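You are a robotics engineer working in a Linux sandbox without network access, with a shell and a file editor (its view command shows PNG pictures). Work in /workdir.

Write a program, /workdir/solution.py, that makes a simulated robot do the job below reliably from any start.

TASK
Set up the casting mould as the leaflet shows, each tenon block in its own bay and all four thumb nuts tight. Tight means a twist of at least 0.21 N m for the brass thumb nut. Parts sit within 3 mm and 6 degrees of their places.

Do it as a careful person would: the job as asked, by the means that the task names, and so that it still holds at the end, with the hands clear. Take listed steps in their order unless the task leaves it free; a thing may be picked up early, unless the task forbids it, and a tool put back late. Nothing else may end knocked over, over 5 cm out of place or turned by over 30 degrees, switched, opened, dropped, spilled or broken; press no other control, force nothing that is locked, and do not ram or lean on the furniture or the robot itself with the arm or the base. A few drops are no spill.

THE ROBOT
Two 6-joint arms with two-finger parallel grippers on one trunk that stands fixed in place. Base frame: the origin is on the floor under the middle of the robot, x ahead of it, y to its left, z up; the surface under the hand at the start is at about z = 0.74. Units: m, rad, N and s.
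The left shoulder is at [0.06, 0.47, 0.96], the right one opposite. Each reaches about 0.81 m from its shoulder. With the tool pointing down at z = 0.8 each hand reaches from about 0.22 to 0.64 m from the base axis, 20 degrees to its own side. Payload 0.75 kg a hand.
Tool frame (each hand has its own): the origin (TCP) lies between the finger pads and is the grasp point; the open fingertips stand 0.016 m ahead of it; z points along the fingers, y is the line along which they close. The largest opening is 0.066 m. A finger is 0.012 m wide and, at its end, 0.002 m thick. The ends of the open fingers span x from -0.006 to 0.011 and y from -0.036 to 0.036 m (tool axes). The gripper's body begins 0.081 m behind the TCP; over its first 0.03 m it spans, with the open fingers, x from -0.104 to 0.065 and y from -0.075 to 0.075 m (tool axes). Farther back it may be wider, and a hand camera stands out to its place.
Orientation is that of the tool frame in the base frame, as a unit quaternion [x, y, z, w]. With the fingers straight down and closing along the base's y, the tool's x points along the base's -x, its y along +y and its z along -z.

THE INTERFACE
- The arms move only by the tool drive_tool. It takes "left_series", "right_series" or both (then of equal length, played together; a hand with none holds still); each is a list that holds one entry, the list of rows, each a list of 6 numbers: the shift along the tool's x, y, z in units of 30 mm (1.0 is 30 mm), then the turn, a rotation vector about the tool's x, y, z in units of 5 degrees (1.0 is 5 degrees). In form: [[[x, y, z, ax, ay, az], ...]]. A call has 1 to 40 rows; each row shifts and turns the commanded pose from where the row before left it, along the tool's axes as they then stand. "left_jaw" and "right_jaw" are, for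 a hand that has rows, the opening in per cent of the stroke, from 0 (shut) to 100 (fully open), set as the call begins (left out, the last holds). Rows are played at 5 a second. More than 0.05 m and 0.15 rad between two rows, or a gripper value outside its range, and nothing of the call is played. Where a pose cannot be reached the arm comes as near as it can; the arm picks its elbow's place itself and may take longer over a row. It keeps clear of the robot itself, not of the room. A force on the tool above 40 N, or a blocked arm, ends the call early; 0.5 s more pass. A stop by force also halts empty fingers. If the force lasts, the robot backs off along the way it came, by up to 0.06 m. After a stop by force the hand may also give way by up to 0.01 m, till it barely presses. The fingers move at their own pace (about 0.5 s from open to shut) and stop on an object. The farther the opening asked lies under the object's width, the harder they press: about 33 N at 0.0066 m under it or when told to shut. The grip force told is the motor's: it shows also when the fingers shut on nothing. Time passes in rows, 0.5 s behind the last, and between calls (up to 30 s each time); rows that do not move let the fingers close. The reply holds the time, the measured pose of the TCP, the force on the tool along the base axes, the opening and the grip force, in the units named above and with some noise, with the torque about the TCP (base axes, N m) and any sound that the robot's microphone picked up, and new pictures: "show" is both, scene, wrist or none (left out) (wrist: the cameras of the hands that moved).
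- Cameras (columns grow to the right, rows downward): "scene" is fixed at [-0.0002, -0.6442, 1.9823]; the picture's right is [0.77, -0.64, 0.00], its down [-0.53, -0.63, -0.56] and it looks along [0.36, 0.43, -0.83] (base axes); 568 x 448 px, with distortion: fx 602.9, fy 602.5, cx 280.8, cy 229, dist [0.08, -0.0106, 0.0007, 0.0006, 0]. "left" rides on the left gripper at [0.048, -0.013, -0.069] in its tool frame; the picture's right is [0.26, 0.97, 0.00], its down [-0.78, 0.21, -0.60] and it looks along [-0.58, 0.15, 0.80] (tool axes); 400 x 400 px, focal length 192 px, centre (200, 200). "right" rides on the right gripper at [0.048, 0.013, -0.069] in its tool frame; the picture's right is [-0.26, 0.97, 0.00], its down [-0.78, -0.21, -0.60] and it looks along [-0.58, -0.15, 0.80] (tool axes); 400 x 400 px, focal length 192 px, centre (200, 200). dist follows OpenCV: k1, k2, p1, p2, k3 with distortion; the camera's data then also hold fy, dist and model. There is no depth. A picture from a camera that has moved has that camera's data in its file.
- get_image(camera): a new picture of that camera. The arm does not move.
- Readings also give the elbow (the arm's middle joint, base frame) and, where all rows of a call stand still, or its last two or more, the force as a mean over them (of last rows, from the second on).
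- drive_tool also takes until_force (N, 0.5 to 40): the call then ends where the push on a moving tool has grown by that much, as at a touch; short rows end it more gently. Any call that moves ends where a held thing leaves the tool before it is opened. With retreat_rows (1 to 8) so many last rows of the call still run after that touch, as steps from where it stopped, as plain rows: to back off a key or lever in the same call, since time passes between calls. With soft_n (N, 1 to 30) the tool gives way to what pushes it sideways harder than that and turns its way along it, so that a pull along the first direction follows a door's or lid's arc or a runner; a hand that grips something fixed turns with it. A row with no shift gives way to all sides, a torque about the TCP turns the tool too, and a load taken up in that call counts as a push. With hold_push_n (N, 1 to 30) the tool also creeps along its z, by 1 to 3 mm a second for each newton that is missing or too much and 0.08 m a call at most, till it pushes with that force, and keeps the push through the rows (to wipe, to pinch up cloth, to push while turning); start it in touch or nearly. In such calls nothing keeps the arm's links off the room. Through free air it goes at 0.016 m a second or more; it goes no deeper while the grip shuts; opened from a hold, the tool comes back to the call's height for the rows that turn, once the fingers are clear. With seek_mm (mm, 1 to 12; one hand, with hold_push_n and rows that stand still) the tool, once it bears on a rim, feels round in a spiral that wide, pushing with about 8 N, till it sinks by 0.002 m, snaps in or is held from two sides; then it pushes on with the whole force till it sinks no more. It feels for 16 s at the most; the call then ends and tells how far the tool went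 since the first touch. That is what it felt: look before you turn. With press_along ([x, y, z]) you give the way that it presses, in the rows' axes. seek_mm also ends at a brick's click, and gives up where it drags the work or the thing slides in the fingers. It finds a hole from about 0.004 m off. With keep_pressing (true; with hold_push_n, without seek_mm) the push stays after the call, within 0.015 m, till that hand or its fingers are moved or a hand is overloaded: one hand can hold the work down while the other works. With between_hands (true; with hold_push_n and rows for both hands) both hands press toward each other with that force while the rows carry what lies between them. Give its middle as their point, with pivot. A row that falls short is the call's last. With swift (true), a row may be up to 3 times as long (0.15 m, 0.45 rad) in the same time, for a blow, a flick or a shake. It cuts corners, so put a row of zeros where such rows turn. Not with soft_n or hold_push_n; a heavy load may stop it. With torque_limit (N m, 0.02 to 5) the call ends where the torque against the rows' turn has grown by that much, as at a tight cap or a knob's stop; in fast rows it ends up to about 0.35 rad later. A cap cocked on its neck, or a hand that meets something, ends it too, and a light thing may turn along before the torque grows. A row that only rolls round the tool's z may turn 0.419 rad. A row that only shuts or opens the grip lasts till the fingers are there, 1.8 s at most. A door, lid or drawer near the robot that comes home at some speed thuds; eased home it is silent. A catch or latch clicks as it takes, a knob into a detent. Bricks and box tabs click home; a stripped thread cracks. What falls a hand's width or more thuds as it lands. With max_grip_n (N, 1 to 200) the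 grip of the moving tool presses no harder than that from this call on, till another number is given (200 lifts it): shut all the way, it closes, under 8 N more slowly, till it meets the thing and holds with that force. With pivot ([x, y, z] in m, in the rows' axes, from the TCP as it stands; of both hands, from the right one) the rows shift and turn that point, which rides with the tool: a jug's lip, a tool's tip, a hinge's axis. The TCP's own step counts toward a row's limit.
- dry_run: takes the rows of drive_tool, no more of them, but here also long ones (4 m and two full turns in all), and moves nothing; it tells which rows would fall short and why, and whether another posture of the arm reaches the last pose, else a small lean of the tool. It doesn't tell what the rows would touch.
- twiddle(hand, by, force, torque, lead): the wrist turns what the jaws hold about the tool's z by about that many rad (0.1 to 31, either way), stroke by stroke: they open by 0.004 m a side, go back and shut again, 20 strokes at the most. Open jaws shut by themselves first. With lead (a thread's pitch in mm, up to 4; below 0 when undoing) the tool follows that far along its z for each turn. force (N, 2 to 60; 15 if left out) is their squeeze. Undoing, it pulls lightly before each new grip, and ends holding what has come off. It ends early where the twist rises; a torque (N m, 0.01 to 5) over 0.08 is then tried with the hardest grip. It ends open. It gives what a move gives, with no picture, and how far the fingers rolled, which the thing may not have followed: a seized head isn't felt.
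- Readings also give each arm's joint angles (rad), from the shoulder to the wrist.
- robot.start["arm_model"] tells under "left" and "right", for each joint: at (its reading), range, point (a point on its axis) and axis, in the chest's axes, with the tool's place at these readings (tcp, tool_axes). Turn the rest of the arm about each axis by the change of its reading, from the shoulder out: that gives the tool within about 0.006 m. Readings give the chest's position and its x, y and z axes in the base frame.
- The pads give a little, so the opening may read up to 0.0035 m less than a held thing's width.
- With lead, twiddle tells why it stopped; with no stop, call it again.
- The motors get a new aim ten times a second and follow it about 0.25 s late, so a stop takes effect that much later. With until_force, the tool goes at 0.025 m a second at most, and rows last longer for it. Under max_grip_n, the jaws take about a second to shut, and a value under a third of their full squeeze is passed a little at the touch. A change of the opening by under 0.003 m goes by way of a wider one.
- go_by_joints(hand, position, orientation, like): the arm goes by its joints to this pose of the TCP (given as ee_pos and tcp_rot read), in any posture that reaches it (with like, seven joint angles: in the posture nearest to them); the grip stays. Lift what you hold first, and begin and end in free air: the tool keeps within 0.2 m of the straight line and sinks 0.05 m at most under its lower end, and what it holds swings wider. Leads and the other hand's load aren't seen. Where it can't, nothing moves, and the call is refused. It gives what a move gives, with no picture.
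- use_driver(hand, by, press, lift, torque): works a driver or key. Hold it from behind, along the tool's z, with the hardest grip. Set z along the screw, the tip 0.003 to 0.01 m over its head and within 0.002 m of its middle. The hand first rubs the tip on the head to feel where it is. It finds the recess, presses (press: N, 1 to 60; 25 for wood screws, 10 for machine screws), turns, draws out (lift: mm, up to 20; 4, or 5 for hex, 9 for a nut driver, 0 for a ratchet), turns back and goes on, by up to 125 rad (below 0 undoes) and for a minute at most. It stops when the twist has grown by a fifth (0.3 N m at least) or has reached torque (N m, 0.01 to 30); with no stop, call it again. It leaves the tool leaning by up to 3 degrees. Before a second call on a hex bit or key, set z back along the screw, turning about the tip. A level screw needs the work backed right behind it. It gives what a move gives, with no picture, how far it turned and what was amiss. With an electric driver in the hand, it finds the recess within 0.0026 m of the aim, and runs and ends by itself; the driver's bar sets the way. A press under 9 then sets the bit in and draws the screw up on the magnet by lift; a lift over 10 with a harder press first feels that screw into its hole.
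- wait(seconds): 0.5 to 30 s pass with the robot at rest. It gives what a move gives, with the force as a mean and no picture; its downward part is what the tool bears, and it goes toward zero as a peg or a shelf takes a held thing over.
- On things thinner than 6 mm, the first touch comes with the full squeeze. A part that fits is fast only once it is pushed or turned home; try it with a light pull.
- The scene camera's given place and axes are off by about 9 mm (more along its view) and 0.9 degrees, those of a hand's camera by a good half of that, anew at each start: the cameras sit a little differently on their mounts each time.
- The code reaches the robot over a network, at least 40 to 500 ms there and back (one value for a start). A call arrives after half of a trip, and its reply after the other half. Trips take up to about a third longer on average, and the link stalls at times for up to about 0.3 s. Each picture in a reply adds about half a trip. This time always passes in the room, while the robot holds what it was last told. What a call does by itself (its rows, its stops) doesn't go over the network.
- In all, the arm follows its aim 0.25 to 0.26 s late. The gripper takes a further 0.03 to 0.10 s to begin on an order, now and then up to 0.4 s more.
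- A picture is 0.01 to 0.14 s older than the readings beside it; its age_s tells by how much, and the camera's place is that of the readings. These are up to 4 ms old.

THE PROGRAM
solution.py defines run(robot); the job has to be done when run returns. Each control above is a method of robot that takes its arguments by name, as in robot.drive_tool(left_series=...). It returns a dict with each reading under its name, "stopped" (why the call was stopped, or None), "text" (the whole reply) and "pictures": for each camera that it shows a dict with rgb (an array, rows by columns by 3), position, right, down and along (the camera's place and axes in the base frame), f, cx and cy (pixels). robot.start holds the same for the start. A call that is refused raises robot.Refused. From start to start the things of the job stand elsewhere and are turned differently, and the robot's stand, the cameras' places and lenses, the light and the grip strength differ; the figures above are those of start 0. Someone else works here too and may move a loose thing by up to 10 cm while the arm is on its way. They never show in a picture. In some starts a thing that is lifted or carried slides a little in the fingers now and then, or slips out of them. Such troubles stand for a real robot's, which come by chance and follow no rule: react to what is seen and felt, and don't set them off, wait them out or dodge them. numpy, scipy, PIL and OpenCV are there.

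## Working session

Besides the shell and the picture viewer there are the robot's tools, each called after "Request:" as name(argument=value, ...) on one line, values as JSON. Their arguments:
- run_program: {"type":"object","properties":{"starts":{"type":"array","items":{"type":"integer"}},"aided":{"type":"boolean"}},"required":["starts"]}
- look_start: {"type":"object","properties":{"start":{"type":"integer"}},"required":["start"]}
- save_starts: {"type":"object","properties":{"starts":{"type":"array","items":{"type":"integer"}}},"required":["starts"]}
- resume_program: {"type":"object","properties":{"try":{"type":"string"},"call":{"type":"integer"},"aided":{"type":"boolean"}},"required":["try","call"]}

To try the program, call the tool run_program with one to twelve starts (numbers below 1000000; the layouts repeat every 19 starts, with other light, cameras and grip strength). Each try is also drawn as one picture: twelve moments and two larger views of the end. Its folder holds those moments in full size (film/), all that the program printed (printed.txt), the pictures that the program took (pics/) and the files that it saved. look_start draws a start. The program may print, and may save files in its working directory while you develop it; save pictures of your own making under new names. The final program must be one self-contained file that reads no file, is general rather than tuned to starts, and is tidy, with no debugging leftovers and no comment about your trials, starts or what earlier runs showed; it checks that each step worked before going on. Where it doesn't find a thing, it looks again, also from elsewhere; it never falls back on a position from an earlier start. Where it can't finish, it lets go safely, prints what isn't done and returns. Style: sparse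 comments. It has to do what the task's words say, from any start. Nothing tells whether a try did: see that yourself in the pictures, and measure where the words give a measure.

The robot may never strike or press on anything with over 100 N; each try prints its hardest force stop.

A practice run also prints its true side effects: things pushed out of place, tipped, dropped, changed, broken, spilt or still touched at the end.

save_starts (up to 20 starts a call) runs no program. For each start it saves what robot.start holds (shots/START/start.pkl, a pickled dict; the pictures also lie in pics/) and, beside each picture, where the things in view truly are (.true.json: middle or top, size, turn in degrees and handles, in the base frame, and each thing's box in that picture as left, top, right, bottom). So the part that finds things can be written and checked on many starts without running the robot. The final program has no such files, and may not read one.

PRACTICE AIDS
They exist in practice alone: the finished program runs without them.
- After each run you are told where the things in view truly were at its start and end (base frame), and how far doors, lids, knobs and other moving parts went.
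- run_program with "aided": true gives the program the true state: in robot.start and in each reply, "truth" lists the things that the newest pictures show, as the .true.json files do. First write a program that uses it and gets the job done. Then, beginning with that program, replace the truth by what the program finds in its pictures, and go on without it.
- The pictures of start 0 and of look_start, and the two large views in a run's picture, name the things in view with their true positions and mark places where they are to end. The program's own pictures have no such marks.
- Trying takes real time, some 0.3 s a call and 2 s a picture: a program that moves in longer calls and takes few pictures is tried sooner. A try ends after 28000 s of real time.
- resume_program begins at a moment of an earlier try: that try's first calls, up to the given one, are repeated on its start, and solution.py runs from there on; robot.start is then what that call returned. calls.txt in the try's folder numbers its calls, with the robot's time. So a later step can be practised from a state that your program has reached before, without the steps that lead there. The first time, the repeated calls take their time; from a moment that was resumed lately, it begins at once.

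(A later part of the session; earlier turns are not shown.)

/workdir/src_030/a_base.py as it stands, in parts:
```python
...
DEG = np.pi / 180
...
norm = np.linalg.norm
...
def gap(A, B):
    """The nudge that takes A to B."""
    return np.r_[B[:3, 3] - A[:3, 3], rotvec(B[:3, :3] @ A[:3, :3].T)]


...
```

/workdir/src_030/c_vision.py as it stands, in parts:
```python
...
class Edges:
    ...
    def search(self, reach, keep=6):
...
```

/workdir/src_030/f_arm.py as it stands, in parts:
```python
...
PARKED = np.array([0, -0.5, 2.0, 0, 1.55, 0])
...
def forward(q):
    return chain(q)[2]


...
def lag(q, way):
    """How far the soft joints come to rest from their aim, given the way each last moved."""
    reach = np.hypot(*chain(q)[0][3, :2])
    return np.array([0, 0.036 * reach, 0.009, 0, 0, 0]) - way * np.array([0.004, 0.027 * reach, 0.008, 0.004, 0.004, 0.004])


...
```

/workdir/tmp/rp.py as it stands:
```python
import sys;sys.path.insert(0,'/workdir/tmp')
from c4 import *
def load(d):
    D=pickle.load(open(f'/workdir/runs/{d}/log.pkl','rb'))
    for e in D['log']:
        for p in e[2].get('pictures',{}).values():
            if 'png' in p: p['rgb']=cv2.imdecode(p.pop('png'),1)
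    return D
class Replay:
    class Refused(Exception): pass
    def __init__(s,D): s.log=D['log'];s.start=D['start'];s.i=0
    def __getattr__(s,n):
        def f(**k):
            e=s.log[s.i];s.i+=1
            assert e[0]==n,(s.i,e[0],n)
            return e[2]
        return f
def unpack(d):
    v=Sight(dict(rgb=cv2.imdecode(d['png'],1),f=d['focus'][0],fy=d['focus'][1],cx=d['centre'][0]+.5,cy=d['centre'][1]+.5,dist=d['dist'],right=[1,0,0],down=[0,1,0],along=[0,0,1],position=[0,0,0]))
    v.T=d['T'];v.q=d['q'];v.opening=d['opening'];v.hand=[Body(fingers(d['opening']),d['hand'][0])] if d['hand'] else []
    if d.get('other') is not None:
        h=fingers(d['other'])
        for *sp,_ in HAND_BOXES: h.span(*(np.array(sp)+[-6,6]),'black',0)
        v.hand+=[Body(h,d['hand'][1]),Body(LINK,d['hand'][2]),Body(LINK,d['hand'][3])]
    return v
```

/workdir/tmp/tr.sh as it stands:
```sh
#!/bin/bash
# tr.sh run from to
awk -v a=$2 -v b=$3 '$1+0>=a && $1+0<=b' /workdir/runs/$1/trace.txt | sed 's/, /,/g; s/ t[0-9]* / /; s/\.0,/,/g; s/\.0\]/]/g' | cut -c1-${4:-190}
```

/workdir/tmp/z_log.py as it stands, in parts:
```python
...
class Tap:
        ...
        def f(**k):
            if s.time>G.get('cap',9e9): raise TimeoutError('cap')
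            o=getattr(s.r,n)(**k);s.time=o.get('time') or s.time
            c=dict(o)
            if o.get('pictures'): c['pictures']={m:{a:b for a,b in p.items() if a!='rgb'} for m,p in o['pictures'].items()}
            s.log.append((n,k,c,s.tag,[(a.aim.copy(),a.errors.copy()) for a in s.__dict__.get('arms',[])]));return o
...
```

```bash
cd /workdir && cat tmp/lk.py; cat tmp/tw.py; sed -n '/^class Seat/,/^HAND_BOXES/p' src/d_parts.py
```

```text
import sys;sys.path.insert(0,'/workdir/tmp')
from rp import *
def looks(d): return pickle.load(open(f'/workdir/runs/{d}/log.pkl','rb'))['looks']
def restore(L):
    v=unpack(L['view']);LEAFLET.T=L['leaflet'];PLATE.T[:]=L.get('plate',np.eye(4));parts=[Part(KINDS[k],T) for k,T,s in L['parts']]
    held=Part(KINDS[L['held'][0]],L['held'][1]) if L['held'] else None
    return v,parts,held
def pic(L,scale=1.6,over=True,crop=None):
    v,parts,held=restore(L);B=parts+([held] if held else [])
    return draw(v,(B+LANDMARKS) if over else [Body(Shape().box((0,0,-900),(1,1,1),'none'))],FURNITURE+B+v.hand,scale,crop=crop)
if __name__=='__main__':
    Ls=looks(sys.argv[1]);ims=[]
    for a in sys.argv[2:]:
        im=pic(Ls[int(a.rstrip('r'))],over=not a.endswith('r'));cv2.putText(im,a,(5,20),0,.7,(0,255,255),2);ims.append(im)
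    while len(ims)%3 and len(ims)>3: ims.append(0*ims[0])
    cv2.imwrite('/workdir/tmp/o.png',np.vstack([np.hstack(ims[i:i+3]) for i in range(0,len(ims),3)]))
import sys,re
import numpy as np
for d in sys.argv[1:]:
    print('==',d);cur=None
    def out():
        if cur and cur['T']: print(cur['n'],'g%.0f w%.1f'%(np.median(cur['g']),np.median(cur['w'])),'idle',cur['I'],'tw',' '.join('%.0f'%(100*t) for t in cur['T']),'| gap',' '.join('%.1f'%g for g in cur['G'][::2]))
    for l in open(f'/workdir/runs/{d}/trace.txt'):
        if 'SNAP' in l:
            out();cur=dict(n=re.search(r'\((.*)\)',l)[1],T=[],I=[],G=[],g=[],w=[]) if 'tighten' in l else None
        elif cur is None: continue
        elif ' NUT ' in l and 'arc' in l: cur['n']+=l.strip().split('NUT')[1]
        elif '  gap' in l: cur['G'].append(float(l.split('gap')[1].split()[0]))
        elif '  turn' in l:
            m=re.search(r'turn \d+ (\d+) tw(\S+) .* w(\S+) g(\d+)',l)
            if m[1]=='0': cur['T'].append(float(m[2]));cur['w'].append(float(m[3]));cur['g'].append(float(m[4]))
            else: cur['I'].append(float(m[2]))
    out()
class Seat:
    """A part's place in the mould. `entry` is how far above it the part first meets its hole, slot or stud."""

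    def __init__(self, kind, place, entry):
        self.kind, self.home, self.entry, self.part = kind, place, entry * MM, None
        self.clear()

    def clear(self):
        """`stage` counts what was done to a nut: run down, tightened, and found tight after the others."""
        if self.part:
            self.part.seat = None
        self.place, self.part, self.stage = self.home.copy(), None, 0

    @property
    def T(self):
        return PLATE.T @ self.place

    def __str__(self):
        return '{} at ({:.0f}, {:.0f}) mm on the plate'.format(self.kind.name, *self.home[:2, 3] / MM)


def leaflet_steps():
    sunk = PLATE_TOP - RECESS_FLOOR
    return [
        [Seat(kind, placed(x, 47, RECESS_FLOOR + 16, 90), sunk) for kind, x in zip(BLOCKS[::-1], (46, 0, -46))],
        [Seat(END_WALL, placed(0, y, RECESS_FLOOR + 23, yaw), sunk) for y, yaw in ((-83, 0), (83, 180))],
        [Seat(BAY_WALL, placed(x, 0, PLATE_TOP + 21, 90), RECESS_FLOOR + 46 - PLATE_TOP) for x in SLOTS],
        [Seat(BAR, placed(0, y, WALL_TOP + 6), STUD_TOP - WALL_TOP) for y in (42, -42)],
        [Seat(WASHER, placed(x, y, WALL_TOP + 16.5), STUD_TOP - WALL_TOP - 12) for x, y in STUDS],
        [Seat(NUT, placed(x, y, NUT_START), STUD_TOP + 8 - NUT_START) for x, y in STUDS]]


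RACKED = ([(BAY_WALL, placed(x, RACK_Y, 21, 90)) for x in BAY_RACK]
          + [(END_WALL, placed(x, RACK_Y, 23, 90)) for x in END_RACK]
          + [(BAR, placed(15, y, 16)) for y in BAR_RACK])


# The hand behind its fingers: rail, camera, camera housing and wrist, each with its spans in x, y, z and a pitch (mm).
HAND_BOXES = (((-20, 25), (-76, 76), (-111, -81), 11), ((25, 66), (-24, 24), (-91, -69), 7),
```

```bash
cd /workdir && export OPENBLAS_NUM_THREADS=1; cat tmp/lg.py; tmp/tr.sh 030_start33 925 935 150; python3 tmp/lg.py 030_start33 927 947 | cut -c1-200; python3 tmp/lk.py 030_start33 247r 249 256r
```

```text
import sys;sys.path.insert(0,'/workdir/tmp')
from rp import *
D=pickle.load(open(f'/workdir/runs/{sys.argv[1]}/log.pkl','rb'))
for n in range(int(sys.argv[2]),int(sys.argv[3])+1):
    nm,k,r,tag,A=D['log'][n-1]
    if nm=='get_image': print(n,nm,k);continue
    h='left' if 'left_series' in k or k.get('hand')=='left' else 'right';s=np.array([-1,1,1,-1,1,-1]) if h=='left' else 1
    aim=D['log'][min(n,len(D['log'])-1)][4][h=='right'][0]
    print(n,nm,h,len(k.get(h+'_series',[[]])[0]),{a:b for a,b in k.items() if 'series' not in a and a not in('like','position','orientation')},'q',(np.array(r[h+'_joint angles'])[[0,1,3,4,5,6]]*s).round(2).tolist(),'aim',aim.round(2).tolist(),'F',r[h+'_wrist_force'],'w',r[h+'_grip_width'],r['stopped'],'|',r['text'].split('\n')[0][:150] if len(sys.argv)>4 else '')
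925  look#246 cam [0.62] dr [0.2] pl [-0.2,-0.3,-0.3]
925   gap 0.75 [-0.1,0.1]
926 SNAP tighten thumb nut at (96,42) mm on the plate
926 NUT L /48 arc60
929  look#247 cam [0.61] dr [0.3] pl [-0.2,-0.3,-0.3]
929   gap 0.58 [0.1,-0.1]
933  land [7.9,4.7,3.3,3.4]
935   turn 5 42 tw0.06 Mz0.04 F[-11,6,2] w42.2 g0stops so far: 1,the hardest at 40 N end [2,2,-4.8] back [-3.3,1.3,-5.2]
927 drive_tool right 18 {} q [-0.0, -0.51, 2.02, -0.0, 1.54, -0.0] aim [-0.0, -0.51, 2.0, -0.0, 1.55, 0.0] F [8.2, -0.2, 5.0] w 0.0415 None | 
928 drive_tool left 18 {'left_jaw': 63.63636363636363} q [-0.76, 0.99, 0.75, 0.71, 0.83, -0.94] aim [-0.75, 1.01, 0.67, 0.68, 0.84, -0.9] F [-12.6, 12.6, 2.7] w 0.0422 None | 
929 get_image {'camera': 'left'}
930 drive_tool left 6 {} q [-0.76, 1.04, 0.78, 0.76, 0.77, -1.01] aim [-0.75, 1.05, 0.73, 0.73, 0.78, -0.97] F [1.8, -2.7, 5.1] w 0.0422 None | 
931 drive_tool left 6 {} q [-0.74, 1.06, 0.75, 0.73, 0.78, -0.97] aim [-0.74, 1.07, 0.69, 0.7, 0.8, -0.93] F [-3.9, 3.5, 4.0] w 0.0422 None | 
932 drive_tool left 6 {} q [-0.74, 1.06, 0.74, 0.73, 0.79, -0.96] aim [-0.74, 1.07, 0.69, 0.7, 0.8, -0.93] F [1.3, -0.7, 5.2] w 0.0422 None | 
933 drive_tool left 6 {} q [-0.74, 1.05, 0.75, 0.74, 0.78, -0.97] aim [-0.74, 1.07, 0.69, 0.7, 0.8, -0.93] F [-1.6, 0.5, 4.6] w 0.0422 None | 
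934 drive_tool left 10 {'left_jaw': 63.63636363636363} q [-0.57, 0.94, 0.99, -0.34, 0.42, 0.52] aim [-0.56, 0.95, 0.92, -0.33, 0.46, 0.51] F [-10.6, 5.5, 1.6] w 0.0422 None | 
935 drive_tool left 8 {'left_jaw': 63.63636363636363} q [-0.74, 1.05, 0.76, 0.73, 0.78, -0.97] aim [-0.74, 1.07, 0.67, 0.7, 0.81, -0.93] F [-17.3, 16.0, 2.4] w 0.0422 None | 
936 drive_tool left 10 {'left_jaw': 63.63636363636363} q [-0.57, 0.94, 0.99, -0.32, 0.42, 0.51] aim [-0.56, 0.95, 0.92, -0.33, 0.46, 0.51] F [-14.5, 8.6, 2.4] w 0.0422 None | 
937 drive_tool left 8 {'left_jaw': 63.63636363636363} q [-0.74, 1.05, 0.76, 0.73, 0.78, -0.97] aim [-0.74, 1.07, 0.67, 0.7, 0.82, -0.93] F [-16.8, 15.9, 3.0] w 0.0422 None | 
938 get_image {'camera': 'left'}
939 drive_tool left 10 {'left_jaw': 0.0} q [-0.57, 0.94, 1.0, -0.33, 0.42, 0.52] aim [-0.56, 0.95, 0.92, -0.33, 0.46, 0.51] F [-26.1, 14.7, 5.7] w 0.0283 None | 
940 drive_tool left 8 {'left_jaw': 63.63636363636363} q [-0.74, 1.05, 0.75, 0.73, 0.78, -0.97] aim [-0.74, 1.07, 0.67, 0.7, 0.82, -0.93] F [-16.3, 16.0, 4.5] w 0.0423 None | 
941 get_image {'camera': 'left'}
942 drive_tool left 10 {'left_jaw': 0.0} q [-0.57, 0.94, 1.0, -0.32, 0.42, 0.52] aim [-0.56, 0.95, 0.92, -0.33, 0.46, 0.51] F [-23.5, 14.7, 5.5] w 0.0282 None | 
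943 drive_tool left 8 {'left_jaw': 63.63636363636363} q [-0.74, 1.06, 0.75, 0.72, 0.78, -0.97] aim [-0.74, 1.08, 0.67, 0.7, 0.82, -0.93] F [-17.6, 15.4, 3.1] w 0.0424 None | 
944 get_image {'camera': 'left'}
945 drive_tool left 10 {'left_jaw': 0.0} q [-0.57, 0.94, 0.99, -0.32, 0.43, 0.52] aim [-0.56, 0.95, 0.92, -0.33, 0.46, 0.51] F [-20.2, 11.7, 4.8] w 0.0282 None | 
946 drive_tool left 8 {'left_jaw': 63.63636363636363} q [-0.75, 1.06, 0.75, 0.73, 0.79, -0.97] aim [-0.74, 1.08, 0.67, 0.71, 0.82, -0.93] F [-16.9, 16.9, 3.8] w 0.0421 None | 
947 get_image {'camera': 'left'}
```

View /workdir/tmp/o.png

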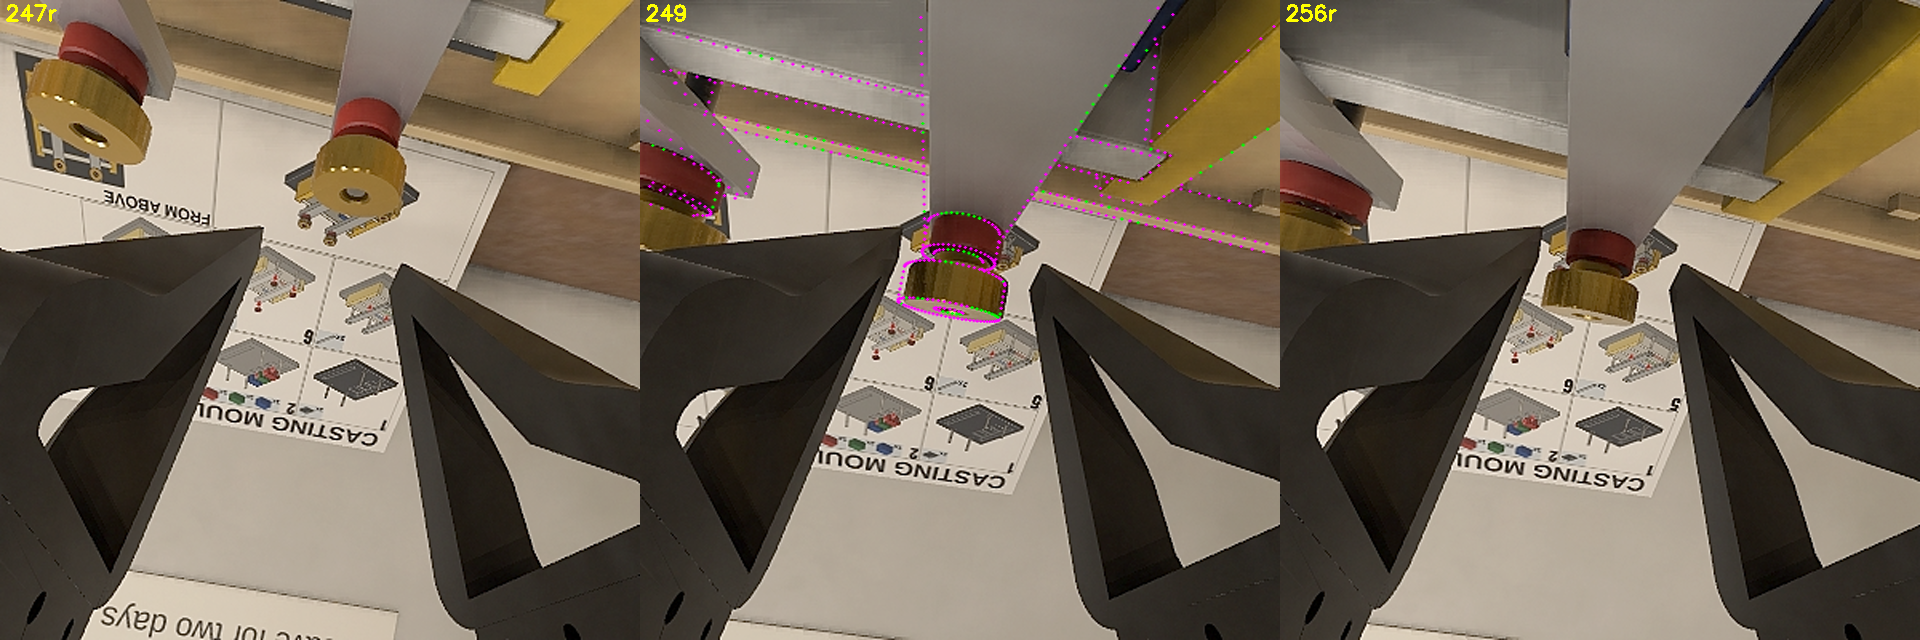

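```bash
cd /workdir/tmp && export OPENBLAS_NUM_THREADS=1; cat > dr.py <<'E'
from rp import *
import re,collections
np.set_printoptions(suppress=True,linewidth=200,precision=1)
D=pickle.load(open(f'/workdir/runs/{sys.argv[1]}/log.pkl','rb'));L=D['log'];texts=collections.Counter()
for h in ('left','right'):
    s=np.array([-1,1,1,-1,1,-1]) if h=='left' else 1;rows=[]
    for n,(nm,k,r,tag,A) in enumerate(L[:-1],1):
        if nm=='drive_tool' and h+'_series' in k:
            aim=L[n][4][h=='right'][0];q=np.array(r[h+'_joint angles'])[[0,1,3,4,5,6]]*s
            g=gap(forward(aim+lag(aim,0)),forward(q));rows.append((n,*g[:3]*1e3,*g[3:]/DEG,aim[2]))
            for l in r['text'].split('\n'):
                if not l.startswith(('left','right','time','chest')): texts[re.sub(r'[\d.]+','#',l)[:200]]+=1
    rows=np.array(rows);print(h)
    for c in np.array_split(rows,14): print(int(c[0,0]),np.median(c[:,1:7],0),'min elbow %.2f'%c[:,7].min())
print(texts)
E
python3 dr.py 030_start33
```

```text
left
4 [-0.5  0.6  4.2 -0.1  0.   0.1] min elbow 0.87
80 [ 0.8  1.1  4.2  0.3 -0.1 -0.1] min elbow 0.72
136 [ 1.3 -0.   3.7 -0.  -0.2  0. ] min elbow 0.46
200 [-0.9  0.1  0.7  0.2 -0.2 -0.2] min elbow 0.61
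250 [-1.   2.1 -9.   0.2  0.5 -0.2] min elbow 0.76
302 [ 0.5  1.4 -0.6  0.   0.1 -0.1] min elbow 0.76
404 [-0.   0.1  5.   0.1  0.1  0. ] min elbow 0.47
454 [-0.6  1.2  3.1 -0.   0.2  0.1] min elbow 0.59
590 [-2.4  0.5  7.1 -0.5 -0.5 -0.2] min elbow 0.67
624 [-2.7  0.1  6.1 -0.3 -0.4 -0.1] min elbow 0.68
656 [-2.9  0.5  5.5 -0.5 -0.6 -0.1] min elbow 0.63
844 [-5.9 -0.5  3.4 -0.5 -0.7  0. ] min elbow 0.67
955 [-6.2  0.7  2.6  0.1 -0.3  0. ] min elbow 0.67
1001 [-4.2  2.5 -8.1  0.1 -0.1  0.3] min elbow 0.72
right
17 [ 0.2  0.9  3.   0.3 -0.2  0.1] min elbow 1.02
91 [-0.   1.3  3.9  0.2 -0.2  0.1] min elbow 0.74
159 [-0.7 -0.1  3.6  0.2 -0.1 -0. ] min elbow 0.73
327 [-0.6  0.3  2.3 -0.2  0.1 -0. ] min elbow 0.80
415 [ 0.9 -1.4  3.6 -0.4 -0.1 -0.1] min elbow 0.66
495 [ 1.8 -0.6  3.1  0.  -0.   0. ] min elbow 0.92
538 [ 0.8 -0.3  3.9 -0.1  0.2 -0.2] min elbow 0.74
697 [ 1.3 -3.5  4.8 -0.1 -0.2 -0.4] min elbow 0.74
726 [ 3.2 -5.1  5.2  0.2 -0.2 -0.5] min elbow 0.75
751 [ 3.  -5.5  5.   0.1 -0.2 -0.5] min elbow 0.76
777 [ 1.2 -2.9  3.1 -0.1  0.  -0.2] min elbow 0.73
806 [ 1.6 -1.5  0.9 -0.  -0.1 -0. ] min elbow 0.89
881 [ 2.  -2.1  2.7  0.  -0.5 -0. ] min elbow 0.60
910 [-0.6 -1.1  0.6  0.  -0.3 -0. ] min elbow 0.56
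Counter({'stops so far: #, the hardest at # N': 472, 'stopped in row # (left hand): the force on the tool passed its limit at # N (the readings are from after the stop); the commanded pose is now the measured one': 1})
```

```bash
cd /workdir/tmp && export OPENBLAS_NUM_THREADS=1; cat > dr2.py <<'E'
from rp import *
np.set_printoptions(suppress=True,linewidth=200,precision=2)
D=pickle.load(open(f'/workdir/runs/{sys.argv[1]}/log.pkl','rb'));L=D['log'];h=sys.argv[2]
s=np.array([-1,1,1,-1,1,-1]) if h=='left' else 1
for n,(nm,k,r,tag,A) in enumerate(L[:-1],1):
    if nm=='drive_tool' and h+'_series' in k and int(sys.argv[3])<=n<=int(sys.argv[4]):
        aim=L[n][4][h=='right'][0];q=np.array(r[h+'_joint angles'])[[0,1,3,4,5,6]]*s
        if len(k[h+'_series'][0])>=int(sys.argv[5]): print(n,len(k[h+'_series'][0]),aim,((q-aim)*1e3).round(),r[h+'_wrist_force'],r[h+'_joint angles'][2])
E
python3 dr2.py 030_start33 left 400 1044 12 | awk 'NR%2==0' | head -60
```

```text
412 13 [-0.62  0.68  1.   -0.21  1.18  0.78] [ 1. 37.  4.  2.  5.  0.] [8.3, -6.3, -3.7] 0.0
418 30 [-1.12  0.94  1.03  0.58  0.73 -0.93] [-2.  6. 21. -1. -2. -6.] [-6.0, 11.7, 4.0] 0.0
438 20 [-0.62  1.    0.73  0.1   0.77 -0.07] [-0.  0.  0. -3. -4. -1.] [4.3, -3.2, 8.7] 0.0
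468 17 [ 0.   -0.51  2.   -0.    1.55  0.  ] [-2. 10.  1.  2. -4.  1.] [6.0, -1.2, 2.4] 0.0
499 18 [ 0.   -0.51  2.    0.    1.55 -0.  ] [ 1. 12. -1. -2.  1. 11.] [9.1, -0.2, 4.2] 0.0
550 17 [-1.29  0.94  1.12  0.93  1.08 -1.72] [  2.   2.  25.  -7. -11.  -1.] [-4.4, 17.7, 4.1] 0.0
566 20 [-0.62  0.95  0.89  0.16  0.52 -0.12] [-1. -2.  1.  3.  4. -3.] [0.8, -1.7, 9.2] 0.0
582 20 [-0.63  0.94  0.91  0.19  0.5  -0.16] [-4.  2. 15. -9.  2. 13.] [1.5, -2.2, 6.3] 0.0
599 12 [-0.47  1.05  0.7  -0.7   0.8   1.11] [ -6.  -9.  42.  -3. -15.  14.] [-23.7, 11.1, 3.6] 0.0
603 12 [-0.47  1.05  0.7  -0.7   0.8   1.11] [ -6. -11.  43.   3. -14.   6.] [-21.8, 10.3, 3.9] 0.0
608 12 [-0.47  1.05  0.69 -0.7   0.8   1.11] [ -6. -13.  50.  -3. -19.  19.] [-21.6, 10.8, 3.3] 0.0
612 12 [-0.47  1.05  0.69 -0.7   0.8   1.11] [ -6.  -9.  43.   5. -11.   8.] [-21.1, 10.1, 2.7] 0.0
616 12 [-0.47  1.05  0.69 -0.7   0.8   1.12] [ -5.  -9.  48.   1. -13.  14.] [-21.6, 9.7, 2.5] 0.0
621 12 [-0.47  1.06  0.69 -0.7   0.8   1.12] [ -7.  -9.  47.   0. -19.  15.] [-21.3, 8.7, 2.3] 0.0
625 12 [-0.47  1.06  0.69 -0.7   0.8   1.12] [ -7. -14.  57.  -5. -26.  15.] [-18.7, 7.3, 1.5] 0.0
629 12 [-0.47  1.06  0.68 -0.7   0.81  1.12] [ -5. -10.  50.  -5. -21.  19.] [-20.3, 7.8, 1.2] 0.0
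634 12 [-0.47  1.06  0.69 -0.71  0.8   1.12] [ -7.  -9.  42.   0. -16.   9.] [-19.4, 8.5, 3.2] 0.0
638 12 [-0.47  1.06  0.69 -0.71  0.8   1.12] [ -6. -17.  65.  -9. -33.  20.] [-18.1, 7.8, 1.8] 0.0
642 12 [-0.47  1.06  0.68 -0.71  0.8   1.13] [ -5.  -9.  48.  -3. -18.  13.] [-19.6, 8.7, 2.1] 0.0
647 12 [-0.47  1.06  0.69 -0.71  0.8   1.13] [ -6. -11.  52.  -1. -20.  10.] [-19.8, 8.0, 2.1] 0.0
651 12 [-0.47  1.06  0.68 -0.71  0.8   1.13] [ -6. -15.  65.  -8. -36.  19.] [-17.4, 5.8, 0.3] 0.0
655 12 [-0.47  1.06  0.68 -0.71  0.8   1.13] [ -5.  -8.  48.  -3. -19.  15.] [-18.4, 8.7, 1.5] 0.0
660 12 [-0.47  1.06  0.69 -0.71  0.8   1.13] [ -4. -10.  47.   0. -19.  12.] [-22.6, 8.6, 3.2] 0.0
677 22 [-0.39  0.8   0.96 -0.82  0.89  2.17] [  1. -10.  51.  -2. -13.  10.] [-18.0, 7.0, 1.6] 0.0
819 24 [-0.83  0.87  0.71  0.09  1.57 -1.53] [  1. -13.  53.  -6. -27.   1.] [-16.3, 18.0, -2.6] 0.0
825 26 [-0.83  0.89  0.77  0.1   1.48 -1.53] [  0.  -9.  47.   0. -21.  -1.] [-15.4, 17.7, -1.4] 0.0
827 26 [-0.83  0.89  0.77  0.09  1.48 -1.53] [ -0. -12.  52.  -0. -21.  -1.] [-16.4, 17.3, -1.2] 0.0
830 26 [-0.83  0.9   0.77  0.09  1.48 -1.53] [ -1. -14.  63.   1. -32.  -1.] [-15.2, 17.2, -1.6] 0.0
832 26 [-0.83  0.9   0.76  0.09  1.48 -1.53] [ -2. -15.  61.   2. -29.  -0.] [-13.5, 16.6, -0.7] 0.0
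835 26 [-0.83  0.9   0.76  0.09  1.48 -1.53] [ -1. -15.  62.   2. -30.  -2.] [-16.5, 16.9, -0.9] 0.0
837 26 [-0.83  0.9   0.76  0.09  1.48 -1.53] [ -3. -18.  70.   2. -33.  -7.] [-15.2, 18.2, -1.0] 0.0
840 26 [-0.83  0.9   0.76  0.09  1.48 -1.53] [ -4. -14.  64.   5. -35.  -7.] [-14.8, 17.4, -0.9] 0.0
842 26 [-0.82  0.9   0.76  0.09  1.48 -1.53] [ -5. -19.  73.   2. -41.  -6.] [-15.3, 18.4, -0.7] 0.0
845 26 [-0.82  0.9   0.77  0.09  1.48 -1.53] [ -3. -14.  65.   0. -36.  -6.] [-15.6, 17.2, -2.0] 0.0
847 25 [-0.82  0.9   0.77  0.09  1.48 -1.53] [ -5. -13.  63.  -1. -33. -10.] [-14.4, 17.7, 0.4] 0.0
850 18 [-0.82  0.9   0.78  0.09  1.48 -1.53] [ -6. -12.  58.   1. -32.  -8.] [-16.1, 18.0, -0.7] 0.0
864 21 [-0.68  0.23  1.76 -0.57  0.58  1.84] [-11.  -8.  48.  -5. -31.   6.] [-8.4, 7.1, -0.8] 0.0
928 18 [-0.75  1.01  0.67  0.68  0.84 -0.9 ] [-11. -19.  75.  25. -18. -41.] [-12.6, 12.6, 2.7] 0.0
981 15 [ 0.   -0.51  2.    0.    1.55 -0.  ] [  8. -21.  40.  -9. -15.  13.] [8.5, -1.3, 3.6] 0.0
995 18 [-0.59  0.76  0.84 -0.22  1.26  1.49] [ -7.   5.  79.   2. -46.   4.] [11.5, -8.6, -4.5] 0.0
1001 19 [-0.72  1.01  0.72  0.69  0.67 -0.82] [ -7. -17.  78.  37. -19. -50.] [-16.0, 15.5, 3.8] 0.0
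1012 18 [ 0.   -0.51  2.    0.    1.55 -0.  ] [  5. -12.  33.  -4. -13.  11.] [9.1, -0.5, 5.1] 0.0
1025 18 [-0.59  0.76  0.84 -0.22  1.26  1.49] [ -5.   5.  78.   7. -40.  -1.] [3.8, -3.0, -5.4] 0.0
1039 18 [-0.59  0.76  0.84 -0.22  1.26  1.49] [ -7.   7.  73.   6. -40.   2.] [19.3, -13.2, -1.3] 0.0
```

```bash
cd /workdir/tmp && export OPENBLAS_NUM_THREADS=1; cat > dr3.py <<'E'
from rp import *
np.set_printoptions(suppress=True,linewidth=250,precision=2)
for run in sys.argv[1:]:
  D=pickle.load(open(f'/workdir/runs/{run}/log.pkl','rb'));L=D['log']
  for h in ('left','right'):
    s=np.array([-1,1,1,-1,1,-1]) if h=='left' else 1;out=[]
    for n,(nm,k,r,tag,A) in enumerate(L[:-1],1):
        if nm=='go_by_joints' and k['hand']==h: out.append('A%d'%n)
        if nm=='drive_tool' and h+'_series' in k:
            aim=L[n][4][h=='right'][0];q=np.array(r[h+'_joint angles'])[[0,1,3,4,5,6]]*s
            if norm(aim-PARKED)<.05: g=gap(forward(aim),forward(q));out.append('%d:%s'%(n,','.join('%.0f'%x for x in g[:3]*1e3)))
    print(run[-2:],h[0],' '.join(out[:3]+['..']+out[3:][-9:]))
E
python3 dr3.py 030_start{32,35,37,38,39,41,42}
```

```text
32 l A1 16:0,-0,-7 415:-2,-3,-1 .. 952:3,-1,-2 982:2,-0,-2 A1030 1033:1,-1,-2 A1045 1048:3,-1,-2 A1059 1062:2,-2,-2 1183:5,-4,1
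32 r A2 29:2,-0,-3 49:2,1,-3 .. 677:1,2,-4 768:1,-0,-3 867:1,1,-4 955:0,-1,-5 1001:1,-1,-5 1036:1,-0,-6 1052:1,1,-6 1065:3,2,-6 1186:3,2,-7
35 l A1 16:2,1,-5 79:1,1,-2 .. 524:3,2,0 685:1,4,-2 850:0,3,-0 930:1,1,-1 1014:2,5,-2 1121:4,4,-1 1205:6,8,-4 1352:6,7,-3 1421:5,7,-2
35 r A2 29:-2,1,-7 46:2,0,-3 .. 266:3,0,-3 307:2,1,-2 438:1,-0,-2 613:1,1,-1 A839 983:1,2,-2 1075:-1,9,-2 1124:2,11,-4 1316:3,11,-1
37 l A1 16:-0,1,-1 85:2,-2,-1 .. 796:-1,1,-5 956:4,2,-7 973:7,4,-3 A1069 1072:-1,-1,1 1097:-0,-0,-2 1287:4,0,-4 1293:5,2,-3 1299:4,4,-4
37 r A2 29:3,3,-4 49:2,1,-3 .. 321:2,-0,-5 406:3,1,-5 498:4,1,-4 650:4,-2,-4 1018:6,-4,-7 1075:7,-5,-5 1250:10,-3,-7 1290:11,-3,-4 1296:9,-5,-7
38 l A1 16:-0,-1,-5 78:1,-2,-2 .. 793:1,-2,-4 813:0,-3,-4 895:2,-3,-4 916:0,2,-4 929:2,-2,-4 1100:4,-1,-3 1130:4,-3,-2 1153:7,-3,-4 1190:6,-4,-2
38 r A2 29:2,2,-4 48:1,-1,-4 .. 398:-0,1,-4 535:1,1,-6 581:1,-1,-6 748:-3,3,-7 846:-2,3,-7 898:-0,2,-7 926:-1,4,-7 1082:-2,4,-7 A1154
39 l A1 16:2,-2,-3 47:1,1,-2 .. 632:1,-1,-2 663:0,-0,-2 796:4,-4,-2 811:3,-6,-3 897:4,-3,-1 1022:5,-4,-1 1029:4,-4,1 1161:3,0,-2 1243:4,2,-1
39 r A2 29:2,-0,-3 56:1,0,-3 .. 290:4,0,-2 387:4,1,-1 532:4,2,-4 563:2,3,-3 843:2,1,-6 A1018 1019:2,1,-3 1139:3,3,-3 1246:0,1,-3
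41 l A1 16:0,-1,-3 78:2,-1,-2 .. 125:2,0,-4 307:1,1,-4 485:0,-0,-5 636:2,3,-4 817:3,1,-2 880:3,-2,-2 1020:5,-2,-1 1070:6,-2,-0
41 r A2 29:1,-0,-4 46:1,-1,-4 .. 117:3,1,-2 166:5,-1,-3 209:3,-2,-4 240:3,1,-3 291:4,0,-2 536:2,2,-3 798:2,1,-2 852:10,2,-6 1002:9,5,-4
42 l A1 16:1,-0,-4 A145 .. 505:2,-3,-3 557:2,-2,-2 696:-0,-1,-3 869:-2,-0,-5 1050:-1,-2,-4 1072:-0,-3,-5 1100:-1,-3,-5 1200:-2,-2,-4 1353:1,-3,-4
42 r A2 29:2,-1,-2 49:2,-1,-3 .. 579:4,-1,-3 651:3,-1,-4 747:4,-2,-4 1010:3,-1,-3 A1068 1069:2,-1,-2 1146:2,-2,-2 1279:2,-2,-1 1385:2,-2,1
```

```bash
cd /workdir && ls runs/030_start35 runs/030_start35/film; python3 -c "
import cv2
im=cv2.imread('runs/030_start35/film.png');print(im.shape)
h=im.shape[0];cv2.imwrite('tmp/o.png',im[int(h*.52):])"
```

```text
runs/030_start35:
calls.txt
film
film.png
log.pkl
pics
printed.txt
snaps.pkl
solution.py
trace.txt

runs/030_start35/film:
00_0s.png
01_53s.png
02_155s.png
03_258s.png
04_408s.png
05_798s.png
06_988s.png
07_1354s.png
08_1670s.png
09_2062s.png
10_2816s.png
11_3096s.png
(1000, 1280, 3)
```

View /workdir/tmp/o.png

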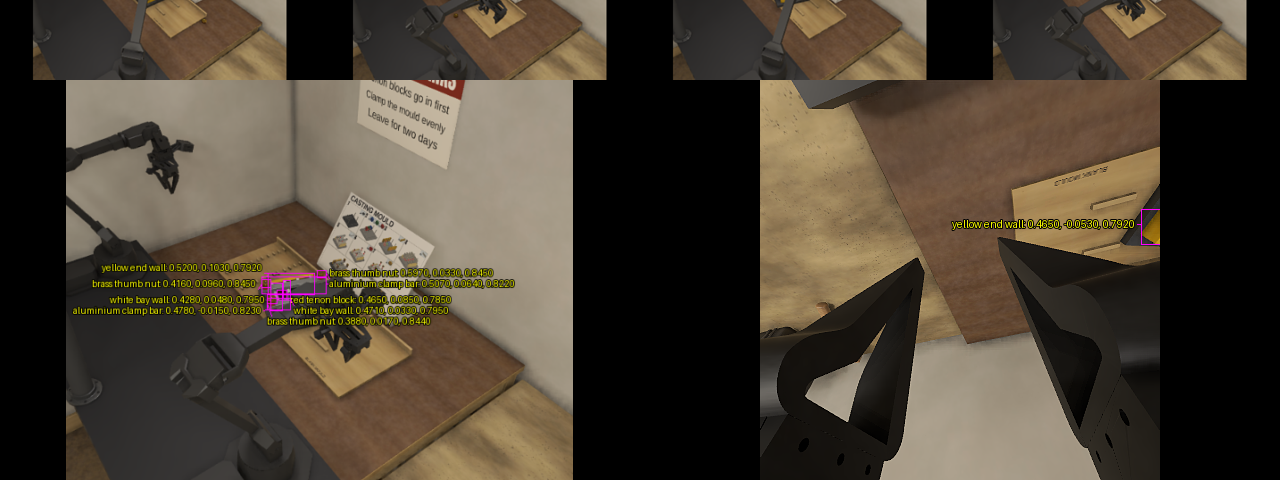

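```bash
cd /workdir/tmp && export OPENBLAS_NUM_THREADS=1; cat > tw2.py <<'E'
import pickle,sys,re
import numpy as np
run=sys.argv[1]
L=pickle.load(open(f'/workdir/runs/{run}/log.pkl','rb'))['log']
for e in L[-200:]:
    if e[0]=='get_image' and e[2].get('truth'):
        print(e[1],len(e[2]['truth']));print([t for t in e[2]['truth'] if 'nut' in str(t)][:2]);print([t.get('name') for t in e[2]['truth']]);break
print([k for k in L[-1][2]])
E
python3 tw2.py 030_start41
```

```text
{'camera': 'left'} 16
[{'name': 'brass thumb nut', 'centre': [0.591, 0.063, 0.845], 'size': [0.03, 0.03, 0.016], 'yaw': 131.0, 'tilt': 0, 'foot_top_z': [0.837, 0.853]}]
['red tenon block', 'green tenon block', 'blue tenon block', 'yellow end wall', 'yellow end wall', 'white bay wall', 'white bay wall', 'white bay wall', 'white bay wall', 'aluminium clamp bar', 'aluminium clamp bar', 'thick red washer', 'thick red washer', 'thick red washer', 'thick red washer', 'brass thumb nut']
['stopped', 'text', 'time', 'left_ee_pos', 'left_tcp_rot', 'left_wrist_force', 'left_torque', 'left_grip_width', 'left_grip_force', 'left_joint angles', 'left_elbow', 'right_ee_pos', 'right_tcp_rot', 'right_wrist_force', 'right_torque', 'right_grip_width', 'right_grip_force', 'right_joint angles', 'right_elbow', "right joints allow a turn about the tool's z of", 'chest position', 'chest axes', 'truth', 'pictures']
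```

```bash
cd /workdir/tmp && export OPENBLAS_NUM_THREADS=1; cat > tw2.py <<'E'
import pickle,sys,re
import numpy as np
for run in sys.argv[1:]:
    print('=====',run)
    L=pickle.load(open(f'/workdir/runs/{run}/log.pkl','rb'))['log'];cur=None
    def state(n,seat):
        T=L[n-1][2].get('truth') or []
        bars=[t for t in T if 'bar' in t['name']];ends=[t for t in T if 'end wall' in t['name'] or 'bay wall' in t['name']]
        if not bars: return None
        ya=np.mean([(t['yaw']+180)%180-90 for t in bars]);c=np.mean([t['centre'] for t in bars],0)
        a=np.radians(ya);R=np.array([[np.cos(a),-np.sin(a)],[np.sin(a),np.cos(a)]])
        nuts=[t for t in T if 'nut' in t['name']]
        if len(bars)==2: p=c[:2]+R@np.array(seat)/1e3
        else: p=c[:2]+R@np.array([seat[0],0])/1e3
        nuts=[t for t in nuts if np.linalg.norm(np.array(t['centre'][:2])-p)<.02]
        return ya,(nuts[0]['yaw']-ya if nuts else np.nan),(np.array(nuts[0]['centre']) if nuts else p)
    def out():
        if not cur or not cur['T']: return
        S=cur['S'];d=lambda a,b:(a-b+180)%360-180
        print(cur['n'],'g%.0f'%np.median(cur['g']),'idle',cur['I'],' '.join('%.0f(%s/%s)'%(100*(t-np.mean(cur['I'])),*(('%.0f'%d(a[1],b[1])).replace('nan','?') if a and b else '?','%.0f'%(a[0]-b[0]) if a and b else '?')) for t,a,b in zip(cur['T'],S,S[1:]+[None])))
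    for l in open(f'/workdir/runs/{run}/trace.txt'):
        n=int(l.split()[0]) if l[0].isdigit() else 0
        if 'SNAP' in l:
            out();cur=dict(n=re.search(r'\((.*)\)',l)[1],T=[],I=[],S=[],g=[]) if 'tighten' in l else None
            if cur: seat=eval(cur['n'])
        elif cur is None: continue
        elif ' NUT ' in l and 'arc' in l: cur['n']+=l.strip().split('NUT')[1]
        elif '  gap' in l and cur['I']: cur['S'].append(state(n,seat))
        elif '  turn' in l:
            m=re.search(r'turn \d+ (\d+) tw(\S+) .* w(\S+) g(\d+)',l)
            if m[1]=='0': cur['T'].append(float(m[2]));cur['g'].append(float(m[4]))
            else: cur['I'].append(float(m[2]))
    out()
E
python3 tw2.py 030_start{32,35,37,38,39,41,42}
```

```text
===== 030_start32
96, 42 L /44 arc120 g33 idle [-0.07, -0.04] 12(0/0) 26(0/1) 26(0/0) 26(0/0) 24(0/0) 20(0/0) 24(0/0) 26(0/0) 29(0/0) -18(?/?)
96, 42 L /44 arc105 g33 idle [-0.02, -0.03] 20(-0/0) 26(0/0) 38(0/0) 44(?/?)
-96, -42 L /4 arc180 g33 idle [0.01, -0.01] 6(?/0) 2(?/0) -4(?/0) -3(?/0) 6(?/0) 6(?/0) -6(?/0) 1(?/0) 8(?/0) 1(?/0) 0(?/-0) -0(?/0) 12(?/0) 59(?/-0) 50(?/?)
96, -42 L /48 arc60 g33 idle [0.06, 0.06] 10(?/0) 14(?/0) 18(?/0) 21(?/0) 20(?/0) 22(?/0) 26(?/0) 29(?/-0) 39(?/?)
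-96, 42 L /0 arc180 g33 idle [0.05, -0.04] 36(?/0) 50(?/?)
96, 42 L /40 arc90 g33 idle [-0.07, -0.04] 10(0/0) 30(-0/0) 26(0/0) 12(0/0) 20(0/0) 26(0/0) 24(0/-0) 12(0/0)
-96, -42 L /4 arc180 g32 idle [-0.02, -0.06] 56(?/-0) 51(?/?)
96, -42 L /48 arc60 g33 idle [0.07, 0.08] 14(?/0) 22(?/0) 20(?/0) 21(?/0) 26(?/0) 22(?/0) 16(?/0) 20(?/0)
-96, 42 L /0 arc180 g33 idle [-0.01, 0.01] 43(?/0) 24(?/0) 30(?/0) 31(?/?)
===== 030_start35
96, 42 L /48 arc90 g33 idle [-0.02, -0.02] 8(?/0) 9(?/0) 29(?/0) 1(?/0) 15(?/0) 10(?/0) 16(?/0) 38(?/0) 13(?/2) -2(?/?)
96, 42 L /48 arc75 g32 idle [0.02, -0.0] 39(?/0) 40(?/?)
-96, -42 L /8 arc165 g33 idle [0.01, -0.0] 6(38/0) 2(38/0) -0(37/0) 4(38/0) 5(40/0) 6(36/0) -2(38/0) 2(38/0) -0(40/0) 0(35/0) 5(37/0) 8(38/0) 2(39/0) 8(36/0) 2(38/-0) 2(38/0) 32(36/1) 30(?/?)
96, -42 R /40 arc90 g33 idle [-0.02, -0.06] 13(?/0) 11(?/0) 19(?/0) 11(?/0) 15(?/0) 22(?/0) 12(?/0) 19(?/0) 18(?/0) 20(?/0) 24(?/0) 23(?/0) 27(?/0) 19(?/0) 28(?/0) 28(?/0) 26(?/0) 25(?/0)
-96, 42 L /0 arc180 g33 idle [0.04, 0.04] 9(?/0) 5(?/0) 11(?/0) 6(?/0) 14(?/0) 16(?/0) 15(?/0) 20(?/0) 27(?/0) 25(?/0) 30(?/0) 38(?/?)
96, 42 L /44 arc75 g33 idle [0.01, 0.02] 44(?/-0) 48(?/?)
-96, -42 L /0 arc180 g33 idle [0.01, 0.07] 32(-0/0) 49(?/?)
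96, -42 R /48 arc105 g33 idle [-0.05, -0.05] 25(?/0) 25(?/0) 28(?/0) 28(?/0) 15(?/0) 39(?/0) 28(?/0) 31(?/0) 17(?/0) 32(?/0) 14(?/0) 13(?/0) -2(?/0) -8(?/-0)
-96, 42 L /0 arc180 g32 idle [0.09, 0.02] 32(?/0) 36(?/?)
===== 030_start37
96, 42 L /52 arc60 g25 idle [0.11, 0.08] 12(?/0) 8(?/0) 5(?/0) 2(?/0) 5(?/0) 2(?/0) 8(?/0) 4(?/0) 26(?/-0) 10(?/0) 55(?/0) 14(?/2)
96, 42 L /52 arc45 g25 idle [0.14, 0.11] 32(?/-0) 24(?/0) 36(?/0) 38(?/?)
-96, -42 R /24 arc135 g25 idle [-0.03, -0.01] 3(38/0) 1(39/0) 7(37/0) 6(38/0) 5(39/0) 6(38/0) 6(39/0) 4(38/0) 31(38/0) 19(12/0) 15(0/0) 17(1/0) 15(0/0) 18(-0/0) 19(1/0) 15(0/0)
96, -42 R /52 arc45 g25 idle [0.16, 0.14] 6(36/0) 8(39/0) 11(35/0) 13(30/0) 17(30/0) 12(29/0) 20(30/0) 20(28/0) 26(30/0) 32(29/0) 42(?/?)
-96, 42 L /8 arc180 g25 idle [0.07, -0.04] 4(?/0) 10(?/0) 10(?/0) 8(?/0) 12(?/0) 10(?/0) 13(?/0) 24(?/0) 22(?/0) 18(?/0) 24(?/0) 19(?/0) 30(?/0) 30(?/?)
96, 42 L /56 arc45 g25 idle [0.2, 0.18] 17(0/0) 17(0/0) 17(0/0) 9(0/0) 22(0/0) 30(0/2) 6(?/?)
===== 030_start38
96, 42 L /40 arc90 g33 idle [0.0, 0.02] -3(?/0) -2(?/0) 0(?/0) 1(?/0) 2(?/0) 1(?/0) 11(?/0) 16(?/0) 22(?/0) 22(?/0) -28(?/?)
96, 42 L /44 arc75 g32 idle [-0.04, -0.0] 34(?/0) 35(?/?)
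-96, -42 R /4 arc180 g33 idle [0.02, -0.03] 4(37/0) 6(35/0) 2(37/0) 2(39/0) 2(38/0) 6(36/0) 2(39/0) 2(38/0) 2(39/0) -1(37/0) 4(38/0) 16(38/0) 50(29/0) 46(?/?)
96, -42 R /44 arc75 g33 idle [-0.02, -0.05] 5(?/0) 10(?/0) 6(?/0) 14(?/0) 16(?/0) 16(?/0) 20(?/0) 22(?/0) 20(?/0) 26(?/0) 32(?/0) 29(?/0) 48(?/0) 48(?/?)
-96, 42 L /0 arc180 g33 idle [0.02, 0.08] 10(?/0) 0(?/0) 12(?/0) 6(?/0) 11(?/0) 16(?/0) 18(?/0) 18(?/0) 19(?/0) 26(?/0) 35(?/0) 33(?/?)
96, 42 L /44 arc75 g33 idle [-0.02, -0.0] 43(?/0) 48(?/?)
-96, -42 R /4 arc180 g33 idle [-0.0, -0.02] 54(0/0) 55(?/?)
96, -42 R /44 arc75 g30 idle [-0.02, -0.01] -1(?/-2)
96, -42 R /52 arc75 g33 idle [-0.0, -0.03] 34(?/0) 32(?/?)
-96, 42 L /0 arc180 g33 idle [0.08, 0.04] 38(?/0) 41(?/?)
===== 030_start39
96, 42 L /40 arc90 g23 idle [0.0, -0.03] 4(?/0) 4(?/0) 2(?/-0) 4(?/0) 0(?/0) 0(?/0) 2(?/0) 10(?/0) 12(?/0) 22(?/0) 24(?/0) 18(?/0) 26(?/0) 20(?/0)
-96, -42 R /4 arc180 g23 idle [-0.03, -0.03] 10(39/0) 7(38/0) 6(38/0) 6(37/0) 4(38/0) 8(40/0) 7(35/0) 8(37/0) 5(38/0) 5(38/0) 10(37/0) 38(26/0) 6(6/0) 6(0/0) 12(1/0) 13(0/0) 13(0/0)
96, -42 R /48 arc75 g23 idle [-0.01, -0.02] 4(38/0) 10(32/0) -2(31/0) 10(29/0) 10(29/0) 20(30/0) 18(29/0) 16(30/0) 20(28/0) 22(29/0) 22(23/0) 14(10/0) 15(0/0) 12(7/2) 15(0/2)
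96, -42 R /40 arc90 g23 idle [-0.02, -0.01] 18(?/0) 14(?/0) 22(?/0) 18(?/0) 20(?/0) 18(?/0) 22(?/0) 22(?/0) 24(?/0) 22(?/0) 22(?/0) 24(?/0) 20(?/0) 26(?/0)
-96, 42 L /0 arc180 g23 idle [0.02, 0.04] 9(?/0) 7(?/0) 4(?/0) 14(?/0) 6(?/0) 6(?/0) 6(?/0) 12(?/0) 19(?/0) 17(?/0) 23(?/0) 21(?/0) 26(?/0) 32(?/0) 39(?/?)
96, 42 L /44 arc90 g23 idle [0.01, -0.03] 39(?/0) 29(?/0) 34(?/0) 29(?/?)
-96, -42 R /0 arc180 g23 idle [0.03, 0.0] 26(0/0) 26(0/0) 22(0/0) 24(0/0) 20(0/0) 28(0/0) 18(0/0) 22(0/0)
96, -42 R /48 arc105 g22 idle [0.0, -0.01] 12(?/0) 16(?/0) 18(?/0) 16(?/0) 15(?/0) 18(?/0) 15(?/0) 12(?/0)
-96, 42 L /0 arc180 g23 idle [0.06, 0.0] 35(?/0) 20(?/0) 19(?/0) 20(?/0) 25(?/0) 23(?/0) 21(?/0) 21(?/0)
===== 030_start41
96, 42 L /40 arc90 g32 idle [-0.06, -0.03] 3(37/0) 4(38/-0) 4(37/0) 16(40/-0) 50(27/0) 52(?/?)
-96, -42 R /0 arc180 g32 idle [-0.05, 0.04] -2(?/0) 6(?/0) 10(?/0) 2(?/0) 8(?/0) 8(?/0) 4(?/0) 6(?/0) 15(?/0) 12(?/0) 70(?/0) 60(?/?)
96, -42 R /48 arc90 g32 idle [0.05, 0.05] 14(?/0) 12(?/0) 10(?/0) 10(?/1) 14(?/0) 17(?/0) 24(?/0) 24(?/0) 30(?/0) 32(?/?)
-96, 42 L /0 arc180 g32 idle [-0.0, -0.01] 16(?/0) 8(?/0) 15(?/0) 12(?/0) 20(?/0) 20(?/0) 34(?/0) 30(?/?)
96, 42 L /40 arc90 g32 idle [-0.07, -0.04] 52(0/0) 54(?/?)
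-96, -42 R /0 arc180 g32 idle [-0.01, 0.0] 48(?/0) 46(?/?)
96, -42 R /44 arc90 g32 idle [0.02, 0.03] 38(?/0) 48(?/?)
-96, 42 L /0 arc180 g32 idle [0.01, -0.06] 34(?/0) 43(?/?)
===== 030_start42
96, 42 L /44 arc60 g33 idle [0.08, 0.02] 7(?/0) 34(?/0) 7(?/0) 9(?/0) 11(?/0) 15(?/0) 14(?/0) 20(?/-0) 15(?/0) 15(?/0) 19(?/0) 20(?/0) 22(?/0) 24(?/0)
-96, -42 R /32 arc150 g33 idle [-0.03, -0.01] 0(38/0) 1(37/0) 3(38/0) 1(40/-0) 8(36/0) 55(23/0) 27(1/0) 49(1/0) 46(?/?)
96, -42 R /56 arc45 g33 idle [0.18, 0.13] 13(40/0) 8(36/0) 16(30/0) 8(31/0) 19(33/0) 19(37/0) 29(37/0) 25(38/0) 30(32/0) 32(?/?)
-96, 42 L /0 arc180 g33 idle [-0.0, -0.01] 12(?/0) 8(?/0) 12(?/0) 16(?/0) 16(?/0) 8(?/0) 22(?/0) 22(?/0) 34(?/0) 29(?/?)
96, 42 L /48 arc60 g33 idle [0.08, 0.1] 13(?/0) 20(?/0) 19(?/0) 24(?/0) 20(?/0) 15(?/0) 22(?/0) 22(?/0)
-96, -42 R /32 arc150 g33 idle [-0.04, -0.01] 40(0/0) 40(?/?)
96, -42 R /52 arc45 g33 idle [0.16, 0.15] 32(28/0) 36(?/?)
-96, 42 L /0 arc180 g33 idle [0.0, -0.01] 36(?/0) 29(?/0) 32(?/0) 40(?/?)
```

```bash
cd /workdir; grep -l "torque_limit" runs/*/solution.py | head; ls tmp/*.py | wc -l; cat tmp/res.py
```

```text
74
import pickle,sys,base64,zlib
S=pickle.load(open(f'/workdir/runs/{sys.argv[1]}/snaps.pkl','rb'))
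open('/workdir/tmp/r.py','w').write('import base64,zlib\nRESUME=zlib.decompress(base64.b64decode(%r))\n'%base64.b64encode(zlib.compress(S[int(sys.argv[2])])))
```

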